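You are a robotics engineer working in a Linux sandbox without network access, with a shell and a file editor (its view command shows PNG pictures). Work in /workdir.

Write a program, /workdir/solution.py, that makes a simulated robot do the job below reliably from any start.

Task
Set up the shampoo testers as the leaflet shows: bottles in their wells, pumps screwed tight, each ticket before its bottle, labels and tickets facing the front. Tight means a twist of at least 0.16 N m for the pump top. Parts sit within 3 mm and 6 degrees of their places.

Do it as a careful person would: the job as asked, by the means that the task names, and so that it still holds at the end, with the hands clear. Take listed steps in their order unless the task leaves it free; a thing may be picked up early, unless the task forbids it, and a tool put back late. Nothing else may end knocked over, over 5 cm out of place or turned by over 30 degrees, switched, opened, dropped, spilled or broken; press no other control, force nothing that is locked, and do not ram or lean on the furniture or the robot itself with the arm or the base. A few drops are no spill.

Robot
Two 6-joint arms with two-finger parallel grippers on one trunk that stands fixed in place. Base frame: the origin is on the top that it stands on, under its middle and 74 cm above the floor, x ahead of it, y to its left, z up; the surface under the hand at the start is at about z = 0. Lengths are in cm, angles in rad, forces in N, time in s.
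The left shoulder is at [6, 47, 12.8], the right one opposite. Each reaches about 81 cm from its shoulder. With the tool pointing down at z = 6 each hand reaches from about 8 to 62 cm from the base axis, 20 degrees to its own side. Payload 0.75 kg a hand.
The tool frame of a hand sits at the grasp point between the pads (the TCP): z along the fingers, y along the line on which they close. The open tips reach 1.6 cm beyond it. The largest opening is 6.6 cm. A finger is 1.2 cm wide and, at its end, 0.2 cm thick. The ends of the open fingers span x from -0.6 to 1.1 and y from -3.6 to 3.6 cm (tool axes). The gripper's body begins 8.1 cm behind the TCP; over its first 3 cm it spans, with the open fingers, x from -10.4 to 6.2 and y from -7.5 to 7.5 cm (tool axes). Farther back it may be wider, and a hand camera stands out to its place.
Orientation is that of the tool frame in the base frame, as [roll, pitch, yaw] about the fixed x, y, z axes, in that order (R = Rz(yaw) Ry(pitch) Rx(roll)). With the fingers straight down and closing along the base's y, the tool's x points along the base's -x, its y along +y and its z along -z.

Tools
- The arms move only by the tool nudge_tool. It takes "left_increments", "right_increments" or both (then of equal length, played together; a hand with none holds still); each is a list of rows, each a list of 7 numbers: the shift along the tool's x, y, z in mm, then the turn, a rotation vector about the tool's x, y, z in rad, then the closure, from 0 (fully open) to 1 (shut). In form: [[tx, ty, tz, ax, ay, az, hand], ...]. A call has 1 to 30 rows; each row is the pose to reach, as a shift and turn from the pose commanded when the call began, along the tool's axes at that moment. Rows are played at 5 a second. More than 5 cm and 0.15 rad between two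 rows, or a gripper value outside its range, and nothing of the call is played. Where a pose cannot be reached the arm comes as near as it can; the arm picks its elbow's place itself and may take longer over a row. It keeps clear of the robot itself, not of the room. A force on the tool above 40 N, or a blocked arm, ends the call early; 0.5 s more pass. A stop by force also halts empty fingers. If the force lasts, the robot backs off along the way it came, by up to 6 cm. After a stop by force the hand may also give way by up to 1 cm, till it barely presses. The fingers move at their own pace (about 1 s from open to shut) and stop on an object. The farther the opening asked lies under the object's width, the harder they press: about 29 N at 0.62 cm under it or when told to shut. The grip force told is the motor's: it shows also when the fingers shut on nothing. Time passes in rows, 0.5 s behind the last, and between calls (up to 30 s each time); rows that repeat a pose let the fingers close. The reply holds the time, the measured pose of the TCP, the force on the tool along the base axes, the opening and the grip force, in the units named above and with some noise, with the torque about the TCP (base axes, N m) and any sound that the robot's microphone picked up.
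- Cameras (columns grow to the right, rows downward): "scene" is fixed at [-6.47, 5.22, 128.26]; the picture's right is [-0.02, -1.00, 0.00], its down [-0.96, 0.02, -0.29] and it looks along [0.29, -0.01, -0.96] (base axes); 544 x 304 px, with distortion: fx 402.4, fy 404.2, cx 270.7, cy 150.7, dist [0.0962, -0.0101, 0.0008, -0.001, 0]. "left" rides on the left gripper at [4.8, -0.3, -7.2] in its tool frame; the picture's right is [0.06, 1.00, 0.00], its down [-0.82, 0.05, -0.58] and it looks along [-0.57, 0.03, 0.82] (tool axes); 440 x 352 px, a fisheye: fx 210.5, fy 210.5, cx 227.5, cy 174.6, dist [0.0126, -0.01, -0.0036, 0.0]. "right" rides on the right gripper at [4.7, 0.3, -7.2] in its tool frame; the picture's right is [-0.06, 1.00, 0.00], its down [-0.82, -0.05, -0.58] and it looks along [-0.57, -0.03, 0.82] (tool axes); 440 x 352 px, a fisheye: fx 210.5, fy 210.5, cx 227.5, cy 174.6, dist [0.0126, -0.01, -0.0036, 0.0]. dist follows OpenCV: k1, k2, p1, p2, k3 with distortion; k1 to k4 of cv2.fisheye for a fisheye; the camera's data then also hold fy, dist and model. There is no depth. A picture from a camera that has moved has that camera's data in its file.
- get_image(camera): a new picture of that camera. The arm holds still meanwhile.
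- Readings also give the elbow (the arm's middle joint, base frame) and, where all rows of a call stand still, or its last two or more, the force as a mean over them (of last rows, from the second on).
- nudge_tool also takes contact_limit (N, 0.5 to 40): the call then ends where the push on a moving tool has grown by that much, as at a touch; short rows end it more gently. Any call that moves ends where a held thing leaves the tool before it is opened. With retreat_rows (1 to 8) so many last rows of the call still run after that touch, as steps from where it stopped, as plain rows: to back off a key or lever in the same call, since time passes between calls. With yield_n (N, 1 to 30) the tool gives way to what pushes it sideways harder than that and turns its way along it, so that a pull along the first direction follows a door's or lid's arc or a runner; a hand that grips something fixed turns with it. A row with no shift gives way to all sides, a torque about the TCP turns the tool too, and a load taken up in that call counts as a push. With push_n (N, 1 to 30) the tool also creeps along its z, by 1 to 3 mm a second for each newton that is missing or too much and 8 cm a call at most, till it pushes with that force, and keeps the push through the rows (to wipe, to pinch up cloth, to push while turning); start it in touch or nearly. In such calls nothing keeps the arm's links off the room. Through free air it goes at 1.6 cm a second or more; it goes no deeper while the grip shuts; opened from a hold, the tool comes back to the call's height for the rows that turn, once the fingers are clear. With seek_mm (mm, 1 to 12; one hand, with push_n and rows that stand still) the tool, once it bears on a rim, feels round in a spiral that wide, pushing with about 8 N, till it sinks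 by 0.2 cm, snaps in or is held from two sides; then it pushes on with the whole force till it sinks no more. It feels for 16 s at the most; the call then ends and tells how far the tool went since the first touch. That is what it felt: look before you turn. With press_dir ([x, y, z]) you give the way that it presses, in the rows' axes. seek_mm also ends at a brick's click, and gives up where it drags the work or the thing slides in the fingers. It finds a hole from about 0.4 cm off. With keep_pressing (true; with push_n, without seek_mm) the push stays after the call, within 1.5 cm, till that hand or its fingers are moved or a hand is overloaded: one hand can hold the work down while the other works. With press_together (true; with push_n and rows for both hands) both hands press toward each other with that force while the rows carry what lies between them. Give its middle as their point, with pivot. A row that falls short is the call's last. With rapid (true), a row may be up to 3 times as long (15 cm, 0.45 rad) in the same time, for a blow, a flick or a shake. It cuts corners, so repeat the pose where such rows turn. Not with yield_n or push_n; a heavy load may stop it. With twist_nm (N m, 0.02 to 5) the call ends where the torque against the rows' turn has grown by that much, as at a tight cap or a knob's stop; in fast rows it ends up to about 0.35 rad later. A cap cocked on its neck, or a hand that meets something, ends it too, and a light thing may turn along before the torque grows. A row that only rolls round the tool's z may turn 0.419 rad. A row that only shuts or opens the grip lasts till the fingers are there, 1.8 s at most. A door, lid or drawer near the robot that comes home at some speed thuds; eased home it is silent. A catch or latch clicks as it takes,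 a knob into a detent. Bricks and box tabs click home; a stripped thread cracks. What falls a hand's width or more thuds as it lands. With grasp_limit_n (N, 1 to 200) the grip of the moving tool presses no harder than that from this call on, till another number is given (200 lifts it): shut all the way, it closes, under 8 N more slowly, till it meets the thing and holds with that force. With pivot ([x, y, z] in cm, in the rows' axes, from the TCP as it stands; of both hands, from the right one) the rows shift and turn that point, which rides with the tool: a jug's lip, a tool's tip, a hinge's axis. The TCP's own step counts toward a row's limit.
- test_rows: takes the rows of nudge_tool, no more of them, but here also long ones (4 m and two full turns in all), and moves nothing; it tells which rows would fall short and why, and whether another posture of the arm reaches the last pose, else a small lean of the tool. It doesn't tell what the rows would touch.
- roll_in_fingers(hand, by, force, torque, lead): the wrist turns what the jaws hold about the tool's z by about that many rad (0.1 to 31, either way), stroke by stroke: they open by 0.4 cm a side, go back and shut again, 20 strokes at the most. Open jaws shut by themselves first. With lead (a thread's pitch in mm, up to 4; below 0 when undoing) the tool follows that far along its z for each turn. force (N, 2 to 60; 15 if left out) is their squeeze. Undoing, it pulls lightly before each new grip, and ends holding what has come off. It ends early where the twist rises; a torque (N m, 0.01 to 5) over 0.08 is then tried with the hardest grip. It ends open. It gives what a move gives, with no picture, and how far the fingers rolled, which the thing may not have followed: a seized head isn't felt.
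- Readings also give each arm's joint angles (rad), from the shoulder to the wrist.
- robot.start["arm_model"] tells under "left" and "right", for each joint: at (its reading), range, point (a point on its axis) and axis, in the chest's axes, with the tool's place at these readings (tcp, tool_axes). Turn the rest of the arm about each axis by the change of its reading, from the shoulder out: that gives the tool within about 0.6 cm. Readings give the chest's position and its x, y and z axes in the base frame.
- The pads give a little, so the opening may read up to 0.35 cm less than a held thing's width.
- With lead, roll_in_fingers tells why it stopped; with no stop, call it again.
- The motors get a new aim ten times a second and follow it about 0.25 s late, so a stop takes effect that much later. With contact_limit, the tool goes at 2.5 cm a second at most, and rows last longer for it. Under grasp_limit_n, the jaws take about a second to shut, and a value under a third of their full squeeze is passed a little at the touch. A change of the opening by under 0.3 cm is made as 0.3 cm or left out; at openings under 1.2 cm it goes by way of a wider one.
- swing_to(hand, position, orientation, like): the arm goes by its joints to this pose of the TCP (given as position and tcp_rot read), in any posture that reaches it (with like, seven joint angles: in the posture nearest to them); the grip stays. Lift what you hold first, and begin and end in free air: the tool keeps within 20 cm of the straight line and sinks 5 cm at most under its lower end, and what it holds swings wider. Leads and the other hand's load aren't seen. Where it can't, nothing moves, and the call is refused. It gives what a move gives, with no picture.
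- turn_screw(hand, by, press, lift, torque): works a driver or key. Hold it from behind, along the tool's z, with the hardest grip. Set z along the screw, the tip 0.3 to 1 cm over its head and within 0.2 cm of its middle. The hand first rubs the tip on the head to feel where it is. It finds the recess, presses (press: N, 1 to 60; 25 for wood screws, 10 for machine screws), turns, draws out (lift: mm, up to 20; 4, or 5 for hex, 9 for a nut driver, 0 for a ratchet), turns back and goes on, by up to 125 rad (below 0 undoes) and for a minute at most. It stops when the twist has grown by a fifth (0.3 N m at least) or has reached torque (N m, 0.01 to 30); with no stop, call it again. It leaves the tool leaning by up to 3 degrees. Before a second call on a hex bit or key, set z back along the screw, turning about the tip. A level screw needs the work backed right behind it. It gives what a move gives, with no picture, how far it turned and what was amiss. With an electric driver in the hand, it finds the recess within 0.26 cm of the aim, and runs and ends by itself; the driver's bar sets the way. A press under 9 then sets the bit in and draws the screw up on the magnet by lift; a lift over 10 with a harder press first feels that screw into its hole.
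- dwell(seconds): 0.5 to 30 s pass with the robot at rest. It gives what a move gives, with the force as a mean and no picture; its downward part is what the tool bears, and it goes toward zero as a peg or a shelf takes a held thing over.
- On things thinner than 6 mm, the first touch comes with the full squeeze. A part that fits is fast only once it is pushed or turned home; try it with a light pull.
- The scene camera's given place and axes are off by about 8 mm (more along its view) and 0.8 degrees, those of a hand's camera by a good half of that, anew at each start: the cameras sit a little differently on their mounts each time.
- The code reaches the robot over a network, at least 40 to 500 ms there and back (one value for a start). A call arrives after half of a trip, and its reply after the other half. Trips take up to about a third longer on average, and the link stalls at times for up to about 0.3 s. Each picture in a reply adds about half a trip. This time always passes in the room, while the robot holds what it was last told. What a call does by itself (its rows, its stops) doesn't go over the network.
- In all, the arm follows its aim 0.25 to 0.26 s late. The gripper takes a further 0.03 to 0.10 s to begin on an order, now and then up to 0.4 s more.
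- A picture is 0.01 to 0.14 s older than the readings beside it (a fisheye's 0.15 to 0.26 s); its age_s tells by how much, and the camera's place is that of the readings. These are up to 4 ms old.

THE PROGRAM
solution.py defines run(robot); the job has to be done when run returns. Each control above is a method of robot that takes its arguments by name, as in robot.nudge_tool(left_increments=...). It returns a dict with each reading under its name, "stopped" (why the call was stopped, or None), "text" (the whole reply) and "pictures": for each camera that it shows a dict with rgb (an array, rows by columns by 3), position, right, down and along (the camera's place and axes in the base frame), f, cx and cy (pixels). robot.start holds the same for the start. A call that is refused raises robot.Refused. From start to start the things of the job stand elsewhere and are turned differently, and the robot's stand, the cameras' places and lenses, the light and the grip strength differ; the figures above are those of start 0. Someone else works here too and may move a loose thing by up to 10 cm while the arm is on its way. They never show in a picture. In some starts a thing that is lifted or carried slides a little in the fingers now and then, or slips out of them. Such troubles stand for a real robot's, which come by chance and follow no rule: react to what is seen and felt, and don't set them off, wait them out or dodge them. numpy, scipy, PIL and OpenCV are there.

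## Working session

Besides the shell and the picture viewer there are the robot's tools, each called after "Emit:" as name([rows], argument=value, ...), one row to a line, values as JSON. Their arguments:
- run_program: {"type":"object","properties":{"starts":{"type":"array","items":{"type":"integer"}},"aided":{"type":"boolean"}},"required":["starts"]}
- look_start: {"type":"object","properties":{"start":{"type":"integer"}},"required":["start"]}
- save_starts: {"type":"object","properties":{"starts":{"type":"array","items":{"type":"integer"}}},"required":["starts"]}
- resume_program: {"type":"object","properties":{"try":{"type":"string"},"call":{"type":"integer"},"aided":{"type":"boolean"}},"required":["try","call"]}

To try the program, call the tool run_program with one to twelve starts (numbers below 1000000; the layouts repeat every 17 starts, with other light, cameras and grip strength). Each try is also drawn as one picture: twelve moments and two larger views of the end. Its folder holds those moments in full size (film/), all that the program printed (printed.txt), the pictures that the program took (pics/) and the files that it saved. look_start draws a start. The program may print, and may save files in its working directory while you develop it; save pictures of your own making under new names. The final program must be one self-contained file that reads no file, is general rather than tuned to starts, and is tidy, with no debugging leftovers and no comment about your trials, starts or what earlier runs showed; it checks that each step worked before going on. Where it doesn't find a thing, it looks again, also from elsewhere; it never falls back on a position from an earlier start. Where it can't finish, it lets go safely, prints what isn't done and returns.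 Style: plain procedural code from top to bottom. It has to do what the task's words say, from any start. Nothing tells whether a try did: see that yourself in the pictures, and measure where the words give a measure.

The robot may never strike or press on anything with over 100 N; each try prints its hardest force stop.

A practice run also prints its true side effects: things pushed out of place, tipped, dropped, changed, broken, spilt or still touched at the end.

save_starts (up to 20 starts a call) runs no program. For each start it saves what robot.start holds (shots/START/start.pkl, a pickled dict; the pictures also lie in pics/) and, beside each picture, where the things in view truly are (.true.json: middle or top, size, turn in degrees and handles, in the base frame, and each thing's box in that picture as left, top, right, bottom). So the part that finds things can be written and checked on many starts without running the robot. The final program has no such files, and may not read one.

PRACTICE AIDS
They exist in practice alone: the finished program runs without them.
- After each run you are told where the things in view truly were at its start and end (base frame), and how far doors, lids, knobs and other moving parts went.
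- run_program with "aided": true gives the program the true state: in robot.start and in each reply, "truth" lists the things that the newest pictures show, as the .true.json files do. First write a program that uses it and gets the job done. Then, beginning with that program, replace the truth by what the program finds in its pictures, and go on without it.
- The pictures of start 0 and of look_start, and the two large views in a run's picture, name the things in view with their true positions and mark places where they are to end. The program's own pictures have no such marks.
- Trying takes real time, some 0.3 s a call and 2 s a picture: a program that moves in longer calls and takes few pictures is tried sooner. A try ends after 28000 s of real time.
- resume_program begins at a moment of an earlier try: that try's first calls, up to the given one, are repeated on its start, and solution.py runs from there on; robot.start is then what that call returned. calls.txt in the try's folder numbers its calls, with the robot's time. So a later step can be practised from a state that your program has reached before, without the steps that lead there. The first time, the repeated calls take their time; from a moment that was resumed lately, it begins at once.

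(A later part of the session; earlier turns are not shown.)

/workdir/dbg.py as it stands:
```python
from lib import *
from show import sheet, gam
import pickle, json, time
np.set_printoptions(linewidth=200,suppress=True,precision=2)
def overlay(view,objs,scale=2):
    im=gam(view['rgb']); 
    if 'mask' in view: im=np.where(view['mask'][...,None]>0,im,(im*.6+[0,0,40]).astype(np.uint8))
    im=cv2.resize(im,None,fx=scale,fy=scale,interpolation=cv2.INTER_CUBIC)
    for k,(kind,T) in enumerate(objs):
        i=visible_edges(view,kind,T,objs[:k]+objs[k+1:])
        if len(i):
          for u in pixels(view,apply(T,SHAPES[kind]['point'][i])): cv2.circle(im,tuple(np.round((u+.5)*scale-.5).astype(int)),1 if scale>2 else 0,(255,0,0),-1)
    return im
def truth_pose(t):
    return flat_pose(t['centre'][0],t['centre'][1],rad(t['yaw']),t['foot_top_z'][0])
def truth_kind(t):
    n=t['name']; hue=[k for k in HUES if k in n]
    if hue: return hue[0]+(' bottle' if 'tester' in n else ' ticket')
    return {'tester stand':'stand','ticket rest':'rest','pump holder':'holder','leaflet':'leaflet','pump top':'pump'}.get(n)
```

```bash
cd /workdir; cat src/k_look.py src/l_handle.py; cat harness.py solution.py lib.py
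```

```text
# ---------------------------------------------------------------- looking about

SURVEY = {'left': [(18, 38), (16, 12), (34, 6), (50, 16), (46, 36), (33, 24)],
          'right': [(14, -26), (16, -4), (36, 4), (50, -4), (50, -27), (32, -20)]}
SURVEY_ROLLS = [-2.2, -.6, 1.2, 2.4, .4, -1.4]
UNSEEN_ROOM = [(shift(60), np.array([42., 120, 12]), 0), (shift(30), np.array([60., 34, 12]), 0),
               (shift(80), np.array([28., 120, 28]), 0)]
IN_HAND_SLACK = spread(.4, 8)


def snapshot(robot, camera):
    note(robot.dwell(seconds=.5))
    return make_view(robot.get_image(camera=camera)['pictures'][camera], camera)


def slack_of(name):
    """How far a thing may have moved unnoticed."""
    parent = nodes[name]['parent']
    if parent in MIRROR:
        return IN_HAND_SLACK
    if parent:
        return spread(.2, 5)
    return loose_on_top(name, 1.2, 12) + (spread(.2, (4, 4, 25)) if 'pump' in name else 0)


def look(robot, side, names, least=.5):
    """Takes a picture, learns from the stand and these things, and tells which of them showed."""
    view = snapshot(robot, side)
    if 'stand' not in names and shown(view, 'stand', place('stand')) > 60:
        track(view, 'stand', .65)
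    view['found'] = [name for name in names if track(view, name, least, slack_of(name))['good']]
    return view


def viewpoints(side, target, distance, flattest, count=500):
    """Free poses of the hand from which its camera has the target in view."""
    random, found = belief['random'], []
    room, load, mount = obstacles(side), load_spheres(side), nodes[side + ' camera']['T'][:3, 3]
    for _ in range(count):
        slant = rad(flattest) * np.sqrt(random.uniform())
        R = (rz(random.uniform(-np.pi, np.pi)) @ ry(np.pi - slant)
             @ rz(random.uniform(-np.pi, np.pi)) @ ry(rad(14)))
        T = pose(R, target - R @ (mount + distance * np.array([-.24, 0, .97])))
        q = inverse(side, T)
        if (joint_room(q) > .1 and abs(q[3]) < 1.4
                and clearance(side, q, FULL_OPENING, room, load) > 2.5):
            found.append(T)
    return found


def survey(robot):
    """Views of the whole top, from high above and with the wrists turned in many ways."""
    views = []
    for side in MIRROR:
        for (x, y), roll in zip(SURVEY[side], SURVEY_ROLLS):
            poses = sorted(viewpoints(side, np.array([x, y, 0]), 34, 40), key=lambda T: (
                abs(inverse(side, T)[[3, 5]] - [0, roll]) @ [.5, 1]))
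            if any(travel(robot, side, T, speed=4) for T in poses[:4]):
                views.append(snapshot(robot, side))
        park(robot, side)
    return views + [snapshot(robot, 'scene')]


def look_from_elsewhere(robot, target, earlier, names=(), distance=21):
    """A view of the target from a side that the earlier views have not covered, or None."""
    covered = [unit(view['pose'][:3, 3] - target) for view in earlier
               if norm(view['pose'][:3, 3] - target) < 1.7 * distance
               and sample(view['mask'], pixels(view, target[None]), cv2.INTER_NEAREST)[0]]
    others = [(kind, T) for kind, T in surroundings(names)]
    options = []
    for side in MIRROR:
        far_off = apart(place(side), PARKED[side])[0] < 4
        for T in viewpoints(side, target, distance, 55):
            eye = (T @ nodes[side + ' camera']['T'])[:3, 3]
            novelty = min([norm(unit(eye - target) - way) for way in covered] + [.8])
            hidden = any(blocked(eye, target[None], *other)[0] for other in others)
            effort = .02 * norm(inverse(side, T) - true_joints(side)) + .15 * far_off
            options.append((effort - novelty + hidden, side, T))
    for _, side, T in sorted(options, key=lambda option: option[0])[:8]:
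        if travel(robot, side, T, speed=4):
            return look(robot, side, names)


def middle_of(name):
    height = {'bottle': 6, 'ticket': 3.5, 'pump': 1}[family(name)]
    return apply(place(name), [0, 0, height])


def study(robot, name, views):
    """Looks at a thing from new sides until its front is known. Tells whether it is."""
    views, close = list(views), 0
    for _ in range(7):
        if 'pump' in name:
            if close >= 2 and find_nozzle(views, name):
                return True
        elif find_label(views, name):
            return True
        view = look_from_elsewhere(robot, middle_of(name), views, [name])
        if view:
            views.append(view)
            close += bool(view['found'])
    return False


def find(views, name, area=WORK_AREA):
    if name == 'stand':
        find_stand(views)
    elif name in ('rest', 'holder', 'leaflet'):
        find_fixture(views, name, area)
    elif 'bottle' in name:
        find_bottle(views, name.split()[0], area)
    elif 'ticket' in name and is_known('rest'):
        find_ticket(views, name.split()[0])
    elif 'pump' in name:
        find_pumps(views, [pump for pump in PUMPS if not is_known(pump)], area)
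    return is_known(name)


def explore(robot):
    """Finds all the things and reads the leaflet. Returns the hues from left to right, or None."""
    names = (['stand', 'rest', 'holder', 'leaflet']
             + [hue + part for part in (' bottle', ' ticket') for hue in HUES] + PUMPS)
    views, order = [], None
    belief['clutter'] = UNSEEN_ROOM
    for _ in range(3):
        fresh = survey(robot)
        views += fresh
        if is_known('stand'):
            learn_from(fresh, 'stand')
        if is_known('stand') or find(views, 'stand'):
            missing = [name for name in names if not is_known(name) and not find(views, name)]
            order = is_known('leaflet') and read_leaflet(views)
            if order and not missing:
                break
    if not order:
        return None
    map_clutter(views)
    for name in names[4:]:
        if is_known(name) and not study(robot, name, views):
            lose(name)
    return order


def lose(name):
    """Gives up the belief in a thing's pose; only the place round which to search is kept."""
    nodes[name].update(last=place(name)[:3, 3] * [1, 1, 0], kind=None)


def locate(robot, name):
    """Makes sure that a thing's pose is known, searching for it anew if it was lost."""
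    if is_known(name):
        return True
    clutter, last = belief['clutter'], nodes.get(name, {}).get('last')
    for attempt in range(3):
        belief['clutter'] = clutter + UNSEEN_ROOM[:2]
        if last is None or attempt == 2:
            views, area = survey(robot), WORK_AREA
            learn_from(views, 'stand')
        else:
            views, area = [], WORK_AREA & area_round(last, 16 + 10 * attempt)
            for _ in range(4):
                views += filter(None, [look_from_elsewhere(robot, last, views, distance=33)])
        belief['clutter'] = clutter
        if views and find(views, name, area):
            if study(robot, name, views):
                return True
            lose(name)
    return False


# ---------------------------------------------------------------- picking up and putting down

GRIP_FORCE = 20
GRIP_PLAY = spread(.15, (2, 4, 2))


def grasp_pose(name, plan):
    """The pose of the tool for the planned grasp. A pump's roll plays no part in it."""
    T = place(name)
    if 'pump' in name:
        T = T @ pose(rz(pump_roll(T) - pump_roll(plan['start'])))
    return T @ plan['grasp']['T']


def back_off(robot, side, distance=APPROACH):
    slide(robot, side, place(side) @ shift(z=-distance))


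def let_go(robot, side, opening):
    """Opens the fingers and draws the hand back. What it held has to be looked for again."""
    name = load_of(side)
    set_opening(robot, side, opening)
    if name:
        lose(name)
    back_off(robot, side)


def pick_up(robot, name, plan):
    """Tells whether the thing is now in the hand and lifted."""
    side, grasp = plan['side'], plan['grasp']
    planned = grasp_pose(name, plan)
    set_opening(robot, side, grasp['opening'])
    if not travel(robot, side, planned @ shift(z=-APPROACH)):
        return False
    for back in (2.6, 0):
        if not look(robot, side, [name])['found'] and back:
            lose(name)
            return False
        distance, angle = apart(planned, grasp_pose(name, plan))
        if distance > 1 or angle > .2:
            back_off(robot, side, 3 - back)
            return False
        slide(robot, side, grasp_pose(name, plan) @ shift(z=-back), 1)
        settle(robot, side, grasp_pose(name, plan) @ shift(z=-back), .16, 2)
    opening = set_opening(robot, side, 0, grasp_limit_n=GRIP_FORCE)[side + '_opening']
    if abs(opening - grasp['width']) > .5:
        let_go(robot, side, grasp['opening'])
        lose(name)
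        return False
    A = adjoint(inv(relative(name, side)))
    attach(name, side, A @ GRIP_PLAY @ A.T)
    low = place(side)
    slide(robot, side, shift(z=LIFT[family(name)]) @ low)
    if look(robot, side, [name], .45)['found']:
        return True
    slide(robot, side, low, 1)
    let_go(robot, side, grasp['opening'])
    return False


def tool_over(name, plan, height):
    """The pose of the tool that holds the thing this high over its next place."""
    T = place(plan['support']) @ plan['to']
    if 'pump' in name:
        T = T @ pose(rz(yaw_of(plan['grasp']['T'] @ nodes[name]['T'])))
    return shift(z=height) @ T @ inv(nodes[name]['T'])


def height_over(name, plan):
    return (place(name) - place(plan['support']) @ plan['to'])[2, 3]


def line_up(robot, name, plan, height):
    """Corrects the pose of the held thing over its place by sight. Tells whether it is held."""
    side, names = plan['side'], [name] + [plan['support']] * bool(plan['support'])
    for _ in range(2):
        loosen(name, spread(.05, 1))
        found = look(robot, side, names, .45)['found']
        settle(robot, side, tool_over(name, plan, height), .08)
    return name in found


def lower(robot, name, plan, heights):
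    """Lowers the held thing step by step. Tells whether it has followed all the way."""
    for height in heights:
        slide(robot, plan['side'], tool_over(name, plan, height), .8)
        if height_over(name, plan) > max(height, 0) + .3:
            return False
    return True


def feel_in(robot, side):
    """Lets the held thing feel for its hole while pressing lightly downwards."""
    down = place(side)[:3, :3].T @ [0, 0, -1]
    hand = hands[side]
    reply = send(robot, side, [hand['command']] * 3, push_n=6, seek_mm=3, press_dir=down.tolist())
    hand.update(command=reading(reply, side), way=np.zeros(6))


def put_down(robot, name, plan):
    side, kind = plan['side'], family(name)
    entry = ENTRY[kind] if plan['support'] else LIFT[kind]
    upright = kind == 'bottle' and place(name)[2, 2] > .9
    if not travel(robot, side, tool_over(name, plan, entry), upright=upright):
        return False
    line_up(robot, name, plan, entry - .5)
    if kind == 'pump' and plan['support']:
        lower(robot, name, plan, [6, 2.6])
        line_up(robot, name, plan, 2.2)
        entry = 2.2
    if not lower(robot, name, plan, [*np.arange(entry - 1, .3, -.7), -.1]) and plan['support']:
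        feel_in(robot, side)
    set_opening(robot, side, plan['grasp']['opening'])
    attach(name, plan['support'], spread(.15, 2))
    back_off(robot, side)
    if not look(robot, side, [name])['found']:
        lose(name)
    return True


def is_in_place(name, support, goal):
    if nodes[name]['parent'] != support:
        return False
    T = relative(name, support)
    if 'pump' in name:
        return norm(T[:2, 3]) < .5 and T[2, 3] < goal[2, 3] + .8 and T[2, 2] > .97
    distance, angle = apart(T, goal)
    return distance < .3 and angle < rad(6)


def put_in_place(robot, name, support, goals):
    """Brings a thing to one of the goals, given in the frame of its support."""
    for _ in range(8):
        if not locate(robot, name):
            return False
        if is_in_place(name, support, goals[0]):
            return True
        plan = plan_move(name, [place(support) @ goal for goal in goals])
        if plan is None:
            return False
        under = support if plan['final'] else 'rest' if 'ticket' in name else None
        plan.update(start=place(name), support=under, to=inv(place(under)) @ plan['to'])
        if pick_up(robot, name, plan) and not put_down(robot, name, plan):
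            let_go(robot, plan['side'], FULL_OPENING)
    return False
"""dev only: tracing, view log, checkpoints round the clean sources"""
import lib, pickle, time, functools, traceback
from lib import *
from dbg import truth_kind
np.set_printoptions(linewidth=200,suppress=True,precision=2)
LOG=[]; S=dict(depth=0,robot=None)
class Counter:
    def __init__(s,robot,n=0): s.r=robot; s.n=n; s.start=robot.start; s.Refused=robot.Refused; s.truth={}; S['robot']=s
    def __getattr__(s,k):
        f=getattr(s.r,k)
        def g(**kw):
            out=f(**kw); s.n+=1
            if out.get('truth'): s.truth=out['truth']
            if out.get('stopped'): say('STOP',k,out['stopped'])
            for l in out['text'].split('\n'):
                if 'sound' in l or 'heard' in l or 'seek' in l or 'felt' in l: say('TEXT',l)
            return out
        return g
def say(*a): print(f"{S['robot'].n:4d} {belief.get('reply',{}).get('clock',0):5.0f} "+' '*S['depth'],*a,flush=True)
def brief(x):
    if isinstance(x,str): return x
    if isinstance(x,(bool,np.bool_)) or x is None: return str(x)
    if isinstance(x,(float,np.floating,int)): return f'{x:.2f}'
    if isinstance(x,tuple) and all(isinstance(y,str) for y in x): return str(x)
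    if isinstance(x,dict) and 'grasp' in x:
        G=x['grasp']['T']; return f"<{x['side']} tilt{np.degrees(np.arccos(-G[2,2])):.0f} w{x['grasp']['width']:.1f} c{x['cost']:.1f} {'final' if x['final'] else x['to'][:2,3]}>"
    return ''
def trace(name,before=True,args=True):
    f=getattr(lib,name)
    @functools.wraps(f)
    def g(*a,**k):
        text=name+' '+' '.join(filter(None,map(brief,a if args else a[:2])))
        if before: say(text); S['depth']+=1
        t=time.process_time()
        try: r=f(*a,**k)
        finally:
            if before: S['depth']-=1
        t=time.process_time()-t
        if not before or r is False or r is None and name=='plan_move': say(text if not before else name,'->',brief(r),f'({t:.0f}s)' if t>3 and not before else '')
        return r
    setattr(lib,name,g)
def true_rel(name,to='stand'):
    T={}
    for t in S['robot'].truth or []:
        k=truth_kind(t)
        if k and k!='pump': R=rz(rad(t['yaw'])); T[k]=(pose(R,t['centre']),t['tilt'],t['foot_top_z'])
    if name in T and to in T:
        X=inv(T[to][0])@T[name][0]; return f"true[{X[0,3]:.2f} {X[1,3]:.2f} foot{T[name][2][0]} yaw{np.degrees(yaw_of(X)):.0f} tilt{T[name][1]}]"
    return ''
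_track=lib.track
def track_(view,name,*a,**k):
    before=relative(name,nodes[name]['parent']); fit=_track(view,name,*a,**k); d=pose_step(inv(before)@relative(name,nodes[name]['parent']))
    view.setdefault('log',[]).append(f"{name[:8]}:{fit['quality']*100:.0f}/{fit['amount']:.0f}"+('' if fit['good'] else '!')+(f"~{norm(d[:3]):.1f},{np.degrees(norm(d[3:])):.0f}" if norm(d[:3])>.15 or norm(d[3:])>.04 else ''))
    return fit
lib.track=track_
_look=lib.look
def look_(robot,side,names,*a,**k):
    v=_look(robot,side,names,*a,**k); LOG.append(dict(h=side,pic={k:v[k] for k in('rgb','f','fy','cx','cy','dist','model')},pose=v['pose'],tag=str(robot.n),objs=surroundings(),mask=v['mask']))
    n=names[0] if names else None; extra=''
    if n and is_known(n) and nodes[n]['parent'] not in (None,'rest'):
        to=nodes[n]['parent'] if 'pump' in n and 'bottle' in nodes[n]['parent'] else 'stand'; X=relative(n,to)
        if norm(X[:2,3])<16: extra=f"est[{X[0,3]:.2f} {X[1,3]:.2f} {X[2,3]:.2f} yaw{np.degrees(yaw_of(X)):.0f} tilt{np.degrees(np.arccos(min(X[2,2],1))):.0f}] "+true_rel(n)
    say(f'look#{len(LOG)-1}',*v.get('log',[]),extra); return v
lib.look=look_
_settle=lib.settle
def settle_(robot,side,T,*a,**k):
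    e=_settle(robot,side,T,*a,**k)
    if e>.2: say(f'settle {e:.2f}',pose_step(inv(T)@place(side))[:3])
    return e
lib.settle=settle_
def st(side,tag=''):
    r=belief['reply']; say(tag,'p',place(side)[:3,3],'F',np.array(r[side+'_force']),'M',np.array(r[side+'_wrist_torque']),'open',r[side+'_opening'],'g',r[side+'_gripper_force'])
def checkpoint(tag,**extra):
    pickle.dump((S['robot'].n,nodes,belief,hands,extra),open(f'cp_{tag}.pkl','wb')); say('checkpoint',tag)
def restore(robot,path):
    n,a,b,c,extra=pickle.load(open(path,'rb')); nodes.clear(); nodes.update(a); belief.clear(); belief.update(b); hands.clear(); hands.update(c); robot.n=n; return extra
def save(): pickle.dump(LOG,open('log.pkl','wb'))
for n in ('explore','pick_up','put_down','put_in_place','study','let_go','feel_in','tighten'):
    if hasattr(lib,n): trace(n)
for n in ('plan_move','lose','find','lower','read_leaflet'): trace(n,False)
_go=lib.go_to
def go_(robot,side,T,**k):
    r=_go(robot,side,T,**k)
    if not r: say('go_to failed',side,T[:3,3],'q',joints_for(side,T))
    return r
lib.go_to=go_
import sys; sys.path.insert(0,'/workdir')
from harness import *
def run(robot):
    robot=Counter(robot)
    try:
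        begin_belief(robot.start); begin_hands(robot.start)
        for side in MIRROR: get_in_step(robot,side); assert lib.go_to(robot,side,PARKED[side],speed=4)
        order=lib.explore(robot); checkpoint('explored',order=order)
        for k,h in enumerate(order): lib.put_in_place(robot,h+' bottle','stand',[shift((k-1)*WELL_PITCH,WELL_Y,WELL_FLOOR)])
        checkpoint('bottles',order=order)
        for k,h in enumerate(order): lib.put_in_place(robot,h+' ticket','stand',[shift((k-1)*WELL_PITCH,SLOT_Y,SLOT_FLOOR)])
    finally: save()
import glob as _g
for _f in sorted(_g.glob('/workdir/src/*.py')): exec(compile(open(_f).read(),_f,'exec'))
```

```bash
cd /workdir; cat runs/028_start17/printed.txt | cut -c1-200 | head -150; cat exp2.py | head -120
```

```text
   4     8  explore 
  44    92   find stand -> True 
  44    92   find rest -> True 
  44    92   find holder -> True 
  44    92   find leaflet -> True 
  44    92   find fig bottle -> True 
  44    92   find olive bottle -> True 
  44    92   find almond bottle -> True 
  44    92   find fig ticket -> True 
  44    92   find olive ticket -> True 
  44    92   find almond ticket -> True 
  44    92   find pump 1 -> True (9s)
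  44    92   read_leaflet  -> ('fig', 'olive', 'almond') 
  44    92   study fig bottle
  44    92   study olive bottle
  44    92   study almond bottle
  44    92   study fig ticket
  44    92   study olive ticket
  44    92   study almond ticket
  44    92   study pump 1
  47   118    look#0 stand:76/138 pump 1:82/58 
  51   128    look#1 stand:72/100 pump 1:71/71 
  51   128   study pump 2
  54   137    look#2 stand:71/118 pump 2:73/73~0.1,3 
  57   144    look#3 stand:70/139 pump 2:78/70~0.2,20 
  57   144   study pump 3
  60   155    look#4 pump 3:62/67 
  65   172    look#5 stand:83/108 pump 3:88/64 
  65   172  checkpoint explored
  65   172  put_in_place fig bottle stand
  65   172   plan_move fig bottle -> <left tilt0 w4.3 c0.0 final> 
  65   172   pick_up fig bottle <left tilt0 w4.3 c0.0 final>
  70   188    look#6 stand:93/218 fig bott:77/91 
  73   192    look#7 stand:95/205 fig bott:68/101 
  78   199    look#8 stand:97/95 fig bott:71/87 
  78   199   put_down fig bottle <left tilt0 w4.3 c0.0 final>
  81   204    look#9 fig bott:75/86 stand:96/163 est[-9.75 1.68 4.40 yaw0 tilt0] true[-9.61 1.80 foot4.2 yaw-0 tilt1]
  85   209    settle 0.27 [ 0.11 -0.04  0.25]
  87   210    look#10 fig bott:76/86 stand:89/168 est[-9.62 1.72 3.69 yaw-0 tilt0] true[-9.41 1.81 foot3.5 yaw-1 tilt1]
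  91   215    settle 0.29 [-0.05 -0.06  0.28]
  93   217    lower fig bottle <left tilt0 w4.3 c0.0 final> -> False 
  93   217    feel_in left
  98   241    look#11 stand:88/246 fig bott:89/73~0.8,1 est[-9.86 1.87 1.01 yaw-0 tilt0] true[-9.51 1.90 foot0.8 yaw-1 tilt0]
  98   241   plan_move fig bottle -> <left tilt0 w4.3 c0.0 final> 
  98   241   pick_up fig bottle <left tilt0 w4.3 c0.0 final>
 102   245    look#12 stand:90/260 fig bott:89/73 est[-9.83 1.83 1.02 yaw-0 tilt0] true[-9.51 1.90 foot0.8 yaw-1 tilt0]
 105   251    settle 0.74 [ 0.37  0.4  -0.51]
 107   252    look#13 stand:91/259 fig bott:86/83 est[-9.78 1.81 1.00 yaw-0 tilt0] true[-9.51 1.90 foot0.8 yaw-1 tilt0]
 110   257    settle 0.30 [ 0.24  0.17 -0.05]
 114   262    look#14 stand:91/171 fig bott:78/86~0.2,1 est[-9.67 1.71 4.37 yaw-1 tilt0] true[-9.51 1.80 foot4.2 yaw-1 tilt0]
 114   262   put_down fig bottle <left tilt0 w4.3 c0.0 final>
 117   265    look#15 fig bott:80/86 stand:92/171 est[-9.45 1.81 4.46 yaw-0 tilt0] true[-9.31 1.92 foot4.2 yaw-1 tilt0]
 123   271    look#16 fig bott:80/86 stand:92/171 est[-9.48 1.88 3.93 yaw0 tilt0] true[-9.32 2.02 foot3.7 yaw-0 tilt0]
 128   279    lower fig bottle <left tilt0 w4.3 c0.0 final> -> True 
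 132   284    look#17 stand:94/284 fig bott:94/75 est[-9.46 1.90 0.99 yaw0 tilt0] true[-9.32 2.02 foot0.8 yaw-1 tilt0]
 132   284  put_in_place olive bottle stand
 132   284   plan_move olive bottle -> <left tilt15 w4.3 c0.1 final> 
 132   284   pick_up olive bottle <left tilt15 w4.3 c0.1 final>
 136   292    look#18 olive bo:82/99 
 139   296    settle 0.21 [-0.04 -0.   -0.21]
 141   298    look#19 olive bo:71/117 
 144   302    settle 0.22 [ 0.04  0.16 -0.15]
 148   307    look#20 olive bo:77/100 
 148   307   put_down olive bottle <left tilt15 w4.3 c0.1 final>
 151   314    look#21 olive bo:83/100 stand:85/120 est[-0.07 1.85 4.14 yaw-0 tilt0] true[0.10 1.91 foot4.0 yaw-1 tilt1]
 156   319    look#22 olive bo:83/100 stand:85/123 est[0.04 1.76 3.93 yaw-0 tilt0] true[0.21 1.81 foot3.8 yaw-1 tilt1]
 159   325    lower olive bottle <left tilt15 w4.3 c0.1 final> -> False 
 159   325    feel_in left
 164   347    look#23 stand:83/178 olive bo:72/76~1.0,3 est[-0.50 1.98 0.93 yaw1 tilt2] true[0.01 1.80 foot0.8 yaw-2 tilt0]
 164   347   plan_move olive bottle -> <left tilt15 w4.3 c0.1 final> 
 164   347   pick_up olive bottle <left tilt15 w4.3 c0.1 final>
 168   352    look#24 stand:86/178 olive bo:95/78~0.4,3 est[-0.19 1.79 0.99 yaw-1 tilt0] true[0.01 1.80 foot0.8 yaw-2 tilt0]
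 171   358    settle 0.70 [ 0.41  0.49 -0.29]
 173   359    look#25 stand:82/169 olive bo:84/95 est[-0.14 1.77 0.97 yaw-1 tilt0] true[0.01 1.80 foot0.8 yaw-2 tilt0]
 176   363    settle 0.20 [ 0.11  0.15 -0.09]
 180   368    look#26 stand:86/119 olive bo:84/102~0.2,1 est[-0.06 1.85 4.25 yaw-1 tilt0] true[0.10 1.91 foot4.1 yaw-1 tilt0]
 180   368   put_down olive bottle <left tilt15 w4.3 c0.1 final>
 183   371    look#27 olive bo:85/102 stand:85/119 est[-0.14 1.78 4.18 yaw-0 tilt0] true[0.01 1.80 foot4.0 yaw-1 tilt1]
 187   376    settle 0.34 [ 0.   -0.07  0.33]
 189   377    look#28 olive bo:86/101 stand:85/122 est[0.10 1.65 3.57 yaw0 tilt0] true[0.21 1.71 foot3.4 yaw-0 tilt1]
 198   390    lower olive bottle <left tilt15 w4.3 c0.1 final> -> True 
 202   395    look#29 stand:80/197 olive bo:95/83~0.3,0 est[0.06 1.81 0.95 yaw0 tilt0] true[0.10 1.91 foot0.8 yaw-0 tilt0]
 202   395  put_in_place almond bottle stand
 202   395   plan_move almond bottle -> <left tilt0 w4.3 c1.2 [21. 18.]> 
 202   395   pick_up almond bottle <left tilt0 w4.3 c1.2 [21. 18.]>
 207   406    look#30 stand:85/71 almond b:87/91 
 210   411    settle 0.51 [-0.33 -0.08  0.38]
 212   412    look#31 almond b:81/103 
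 215   417    settle 0.24 [-0.1  -0.11  0.19]
 219   422    look#32 almond b:69/88 
 219   422   put_down almond bottle <left tilt0 w4.3 c1.2 [21. 18.]>
 222   427    look#33 almond b:77/88 
 228   433    look#34 almond b:71/88 
 237   445    lower almond bottle <left tilt0 w4.3 c1.2 [21. 18.]> -> True 
 241   450    look#35 almond b:92/91~0.2,0 
 241   450   plan_move almond bottle -> <right tilt30 w4.3 c0.2 final> 
 241   450   pick_up almond bottle <right tilt30 w4.3 c0.2 final>
 246   463    look#36 almond b:83/156 
 250   468    look#37 almond b:86/177 
 253   472    settle 0.25 [0.19 0.09 0.14]
 257   477    look#38 almond b:73/126~0.3,1 
 257   477   put_down almond bottle <right tilt30 w4.3 c0.2 final>
 260   485    look#39 almond b:76/126 stand:85/100 est[9.33 1.55 4.22 yaw-0 tilt0] true[9.42 1.70 foot4.1 yaw-0 tilt1]
 266   491    look#40 almond b:77/126 stand:84/102 est[9.47 1.71 3.84 yaw1 tilt0] true[9.62 1.81 foot3.8 yaw-0 tilt1]
 275   504    lower almond bottle <right tilt30 w4.3 c0.2 final> -> True 
 279   509    look#41 stand:89/126 almond b:90/132 est[9.34 1.81 0.97 yaw-0 tilt1] true[9.42 1.80 foot0.8 yaw-1 tilt0]
 279   509  checkpoint bottles
 279   509  put_in_place fig ticket stand
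 279   509   plan_move fig ticket -> <left tilt0 w0.3 c0.0 final> 
 279   509   pick_up fig ticket <left tilt0 w0.3 c0.0 final>
 284   522    look#42 stand:91/152 fig tick:96/29 
 287   527    settle 0.44 [-0.06 -0.36 -0.24]
 289   528    look#43 stand:73/126 fig tick:90/37 
 296   538    look#44 stand:79/136 fig tick:74/31~0.2,3 est[0.20 -11.24 3.23 yaw-1 tilt3] true[-0.00 -11.42 foot3.2 yaw-1 tilt1]
 296   538   put_down fig ticket <left tilt0 w0.3 c0.0 final>
 299   546    look#45 fig tick:86/32~0.3,3 stand:96/118 est[-9.14 -4.58 4.68 yaw-1 tilt3] true[-9.19 -4.29 foot4.8 yaw-1 tilt2]
 305   553    look#46 fig tick:83/33 stand:95/114 est[-9.54 -4.61 3.72 yaw-0 tilt0] true[-9.58 -4.51 foot3.8 yaw-0 tilt1]
 308   558    lower fig ticket <left tilt0 w0.3 c0.0 final> -> True 
 312   563    look#47 stand:89/168 fig tick:92/29~0.2,1 est[-9.37 -4.59 1.52 yaw1 tilt0] true[-9.38 -4.50 foot1.6 yaw-0 tilt0]
 312   563  put_in_place olive ticket stand
 312   563   plan_move olive ticket -> <right tilt0 w0.3 c0.0 final> 
 312   563   pick_up olive ticket <right tilt0 w0.3 c0.0 final>
 317   576    look#48 stand:88/138 olive ti:80/30 
 321   581    look#49 stand:76/124 olive ti:78/38 
 324   585    settle 0.21 [-0.12 -0.09 -0.15]
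 328   590    look#50 stand:75/129 olive ti:62/30 est[7.51 -11.52 3.44 yaw-1 tilt2] true[7.51 -11.52 foot3.3 yaw-2 tilt2]
 328   590   put_down olive ticket <right tilt0 w0.3 c0.0 final>
 331   597    look#51 olive ti:86/30 stand:82/111 est[-0.08 -4.64 4.36 yaw-0 tilt0] true[-0.06 -4.61 foot4.3 yaw-0 tilt0]
 335   602    settle 0.22 [-0.05  0.06  0.21]
 337   603    look#52 olive ti:86/29 stand:78/88 est[-0.10 -4.78 3.46 yaw1 tilt0] true[-0.05 -4.71 foot3.4 yaw-0 tilt0]
 344   613    lower olive ticket <right tilt0 w0.3 c0.0 final> -> True 
 348   618    look#53 stand:80/149 olive ti:93/30 est[-0.03 -4.56 1.65 yaw-0 tilt0] true[-0.06 -4.51 foot1.6 yaw-0 tilt0]
 348   618  put_in_place almond ticket stand
 348   618   plan_move almond ticket -> <right tilt12 w0.3 c0.1 final> 
 348   618   pick_up almond ticket <right tilt12 w0.3 c0.1 final>
 352   623    look#54 stand:84/111 almond t:86/33 
 355   627    settle 0.28 [-0.14 -0.16 -0.19]
 357   628    look#55 stand:90/98 almond t:91/40 
 362   635    look#56 stand:86/93 almond t:75/33 est[-7.36 -11.45 3.22 yaw-1 tilt1] true[-7.52 -11.31 foot3.0 yaw-2 tilt0]
 362   635   put_down almond ticket <right tilt12 w0.3 c0.1 final>
 365   642    look#57 almond t:94/33 stand:61/122 est[9.56 -4.75 3.88 yaw1 tilt1] true[9.36 -4.82 foot3.7 yaw-0 tilt1]
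 371   648    look#58 almond t:97/34 stand:68/129~0.3,0 est[9.19 -4.60 3.71 yaw-0 tilt0] true[9.45 -4.61 foot3.6 yaw-1 tilt0]
 377   657    lower almond ticket <right tilt12 w0.3 c0.1 final> -> True 
 381   662    look#59 stand:67/159 almond t:93/32 est[9.36 -4.52 1.61 yaw-0 tilt2] true[9.55 -4.61 foot1.6 yaw-1 tilt2]
from exp import *
def grasp_at(name,g):
    T=place(name)
    if 'pump' in name: T=T@pose(rz(pump_roll(T)-g['roll']))
    return T@g['T']
def pick(robot,name,p):
    s,g=p['side'],p['grasp']; g['roll']=pump_roll(place(name))
    if apart(place(OTHER[s]),PARKED[OTHER[s]])[0]>2: travel(robot,OTHER[s],PARKED[OTHER[s]])
    set_opening(robot,s,g['opening'])
    ok=travel(robot,s,grasp_at(name,g)@shift(z=-APPROACH)); assert ok
    for back in (APPROACH,2.5):
        v,o=look(robot,s,[name],'pre'); print(name,'pre q',round(o[name]['quality'],2),end=' ')
        if back==APPROACH: slide(robot,s,grasp_at(name,g)@shift(z=-2.8)); settle(robot,s,grasp_at(name,g)@shift(z=-2.6),.15,2)
    slide(robot,s,grasp_at(name,g),1); e=settle(robot,s,grasp_at(name,g),.17,2)
    set_opening(robot,s,0,grasp_limit_n=20); print('err',round(e,2),'open',belief['reply'][s+'_opening'])
    A=adjoint(inv(relative(name,s))); attach(name,s,A@spread((.15,.15,.15),(2,4,2))@A.T)
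    slide(robot,s,shift(z=LIFT[family(name)])@place(s)); before=nodes[name]['T']; v,o=look(robot,s,[name],'lifted'); print('   in hand',round(o[name]['quality'],2),pose_step(nodes[name]['T']@inv(before)))
def tool_for(name,p,X,z=0):
    if 'pump' in name: X=X@pose(rz(yaw_of(p['grasp']['T']@nodes[name]['T'])))
    return shift(z=z)@X@inv(nodes[name]['T'])
def bring(robot,name,p,target):
    s=p['side']; h=ENTRY[family(name)]; local=inv(place(target))@p['to']; goal=lambda: place(target)@local
    ok=travel(robot,s,tool_for(name,p,goal(),h),upright='bottle' in name); assert ok
    for k in range(2):
        v,o=look(robot,s,[name,'stand']+[target]*(target!='stand'),'over'); print('   over',[round(float(f['quality']),2) for f in o.values()],end='')
        print(round(settle(robot,s,tool_for(name,p,goal(),h-.3*(k+1)),.08),2),end='')
    print(); return goal
def lower(robot,name,p,goal,heights):
    s=p['side']
    for z in heights:
        slide(robot,s,tool_for(name,p,goal(),z),.8); d=place(name)[:3,3]-goal()[:3,3]; st(robot,s,f'z {z}'); print('      ',d)
        if d[2]>z+.3: break
def release(robot,name,p,target):
    s=p['side']; set_opening(robot,s,p['grasp']['opening']); attach(name,target,spread(.15,2))
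    slide(robot,s,place(s)@shift(z=-APPROACH)); v,o=look(robot,s,[name,'stand'],'after'); print('   after',round(o[name]['quality'],2),pose_step(relative(name,target)))
def study_pump(robot,s,name):
    rng=np.random.default_rng(2); loosen(name,spread(.4,3)); V=[]
    for T in aimed(s,place(name)[:3,3],20,rng,.5)[:3]:
        travel(robot,s,T); v,o=look(robot,s,[name],'pump'); V.append(v)
    fits=[match(V,'pump',place(name)@pose(rz(r)),spread(.05,(.5,.5,12)),surroundings([name])) for r in np.arange(-3,3.2,.4)]
    f=max(fits,key=lambda f:f['quality']); print(name,[round(float(f['quality']),2) for f in fits],f['T'][:3,3],f['T'][2,:3]); nodes[name].update(T=f['T'],kind='pump'); loosen(name,spread(.01,(.1,.1,5)))
```

View /workdir/start0/pics/000_scene.png

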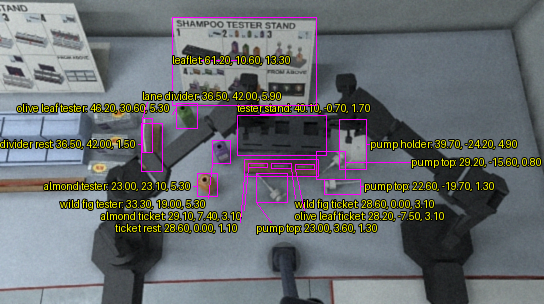

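```bash
cd /workdir; ls runs; ls runs/028_start17 runs/022* | head -40; for d in runs/02[0-3]*; do echo == $d; cut -c1-190 $d/printed.txt | tail -22; done | head -110
```

```text
002_start1
003_start0
004_start0
004_start18
005_start0
006_start0
007_start0
008_start13
008_start2
008_start8
009_start13
010_start13
011_start13
012_start13
013_start0
014_start0
015_start0
016_start0
017_start0
018_start0
019_start0
020_start0
021_start0
022_start17
022_start18
022_start19
022_start20
022_start21
022_start22
022_start23
022_start24
022_start25
023_start26
023_start27
023_start28
023_start29
023_start30
023_start31
023_start32
023_start33
024_start17
025_start18
025_start19
025_start20
025_start21
025_start22
025_start23
025_start24
025_start25
026_start26
026_start27
026_start28
026_start29
026_start30
026_start31
026_start32
026_start33
028_start17
runs/022_start17:
calls.txt
film
film.png
pics
printed.txt
solution.py

runs/022_start18:
calls.txt
film
film.png
pics
printed.txt
solution.py

runs/022_start19:
calls.txt
film
film.png
pics
printed.txt
solution.py

runs/022_start20:
calls.txt
film
film.png
pics
printed.txt
solution.py

runs/022_start21:
calls.txt
film
film.png
pics
printed.txt
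solution.py

== runs/020_start0
1.59 lag 0.003 z 12.11 M 0.05 3.01 
[([40.1, -0.7, 1.7], -93.0, 0), ([41.3, -10.3, 6.1], -99.0, 0), ([40.7, -10.0, 7.7], -116.0, 0)]
1.65 lag -0.004 z 12.11 M 0.07 3.01 
1.71 lag -0.001 z 12.10 M 0.07 3.01 
1.77 lag -0.004 z 12.10 M 0.06 3.01 
1.83 lag 0.006 z 12.10 M 0.06 3.01 
[([40.1, -0.7, 1.7], -93.0, 0), ([41.3, -10.3, 6.1], -99.0, 0), ([40.8, -9.9, 7.7], -129.0, 0)]
1.89 lag 0.003 z 12.10 M 0.1 3.01 
1.95 lag 0.002 z 12.10 M 0.09 3.01 
2.01 lag 0.003 z 12.10 M 0.1 3.01 
2.07 lag 0.002 z 12.10 M 0.07 3.01 
[([40.1, -0.7, 1.7], -93.0, 0), ([41.3, -10.3, 6.1], -100.0, 0), ([40.9, -9.7, 7.7], -143.0, 0)]
2.13 lag 0.006 z 12.09 M 0.09 3.01 
2.19 lag 0.001 z 12.09 M 0.08 3.01 
2.25 lag 0.003 z 12.09 M 0.07 3.01 
2.31 lag 0.004 z 12.09 M 0.07 3.01 
[([40.1, -0.7, 1.7], -93.0, 0), ([41.3, -10.3, 6.1], -100.0, 0), ([41.1, -9.7, 7.7], -157.0, 0)]
2.37 lag -0.002 z 12.08 M 0.1 3.01 
2.43 lag 0.002 z 12.08 M 0.09 3.01 
2.49 lag 0.004 z 12.08 M 0.07 3.01 
2.55 lag -0.001 z 12.07 M 0.08 3.01 
[([40.1, -0.7, 1.7], -93.0, 0), ([41.3, -10.3, 6.1], -99.0, 0), ([41.2, -9.6, 7.6], -171.0, 0)]
== runs/021_start0
0.34 lag 0.016 z 12.61 M 0.27 2.99 
[([40.1, -0.7, 1.7], -93.0, 0, [0.0, 3.4]), ([41.3, -10.3, 6.3], -100.0, 0, [1.0, 11.5]), ([41.7, -9.7, 7.8], 148.0, 0, [2.1, 13.6])]
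0.39 lag 0.019 z 12.61 M 0.35 2.99 
0.44 lag 0.028 z 12.61 M 0.38 2.99 
0.49 lag 0.020 z 12.62 M 0.33 2.99 
0.54 lag 0.031 z 12.63 M 0.46 2.97 
[([40.1, -0.7, 1.7], -93.0, 0, [0.0, 3.4]), ([41.3, -10.3, 6.3], -100.0, 0, [1.1, 11.6]), ([41.8, -9.8, 7.9], 141.0, 0, [2.1, 13.6])]
0.59 lag 0.025 z 12.64 M 0.39 2.99 
0.64 lag 0.023 z 12.70 M 0.3 2.99 
0.69 lag 0.028 z 12.71 M 0.34 3.01 
0.74 lag 0.026 z 12.72 M 0.37 3.01 
[([40.1, -0.7, 1.7], -93.0, 0, [0.0, 3.4]), ([41.3, -10.3, 6.3], -100.0, 0, [1.1, 11.6]), ([41.8, -9.8, 7.9], 141.0, 0, [2.1, 13.6])]
0.79 lag 0.030 z 12.70 M 0.35 3.01 
0.84 lag 0.021 z 12.72 M 0.32 3.01 
0.89 lag 0.017 z 12.72 M 0.24 3.01 
0.94 lag 0.019 z 12.75 M 0.19 2.99 
[([40.1, -0.7, 1.7], -93.0, 0, [0.0, 3.4]), ([41.3, -10.3, 6.4], -100.0, 0, [1.1, 11.6]), ([41.8, -9.8, 7.9], 141.0, 0, [2.1, 13.7])]
0.99 lag 0.024 z 12.77 M 0.35 2.99 
1.04 lag 0.032 z 12.78 M 0.58 2.99 
1.09 lag 0.042 z 12.79 M 0.82 3.02 
1.14 lag 0.048 z 12.82 M 0.83 3.08 
[([40.1, -0.7, 1.7], -93.0, 0, [0.0, 3.4]), ([41.4, -10.3, 6.4], -100.0, 0, [1.1, 11.6]), ([41.8, -9.8, 7.9], 141.0, 0, [2.2, 13.7])]
== runs/022_start17
Traceback (most recent call last):
  File "solution.py", line 10, in run
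    for side in MIRROR: get_in_step(robot,side); assert travel(robot,side,PARKED[side],speed=4)
                                                        ~~~~~~^^^^^^^^^^^^^^^^^^^^^^^^^^^^^^^^^
AssertionError
== runs/022_start18
Traceback (most recent call last):
  File "solution.py", line 10, in run
    for side in MIRROR: get_in_step(robot,side); assert travel(robot,side,PARKED[side],speed=4)
                                                        ~~~~~~^^^^^^^^^^^^^^^^^^^^^^^^^^^^^^^^^
AssertionError
== runs/022_start19
Traceback (most recent call last):
  File "solution.py", line 10, in run
    for side in MIRROR: get_in_step(robot,side); assert travel(robot,side,PARKED[side],speed=4)
                                                        ~~~~~~^^^^^^^^^^^^^^^^^^^^^^^^^^^^^^^^^
AssertionError
== runs/022_start20
Traceback (most recent call last):
  File "solution.py", line 10, in run
    for side in MIRROR: get_in_step(robot,side); assert travel(robot,side,PARKED[side],speed=4)
                                                        ~~~~~~^^^^^^^^^^^^^^^^^^^^^^^^^^^^^^^^^
AssertionError
== runs/022_start21
Traceback (most recent call last):
  File "solution.py", line 10, in run
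    for side in MIRROR: get_in_step(robot,side); assert travel(robot,side,PARKED[side],speed=4)
                                                        ~~~~~~^^^^^^^^^^^^^^^^^^^^^^^^^^^^^^^^^
AssertionError
== runs/022_start22
Traceback (most recent call last):
  File "solution.py", line 10, in run
    for side in MIRROR: get_in_step(robot,side); assert travel(robot,side,PARKED[side],speed=4)
                                                        ~~~~~~^^^^^^^^^^^^^^^^^^^^^^^^^^^^^^^^^
AssertionError
== runs/022_start23
Traceback (most recent call last):
```

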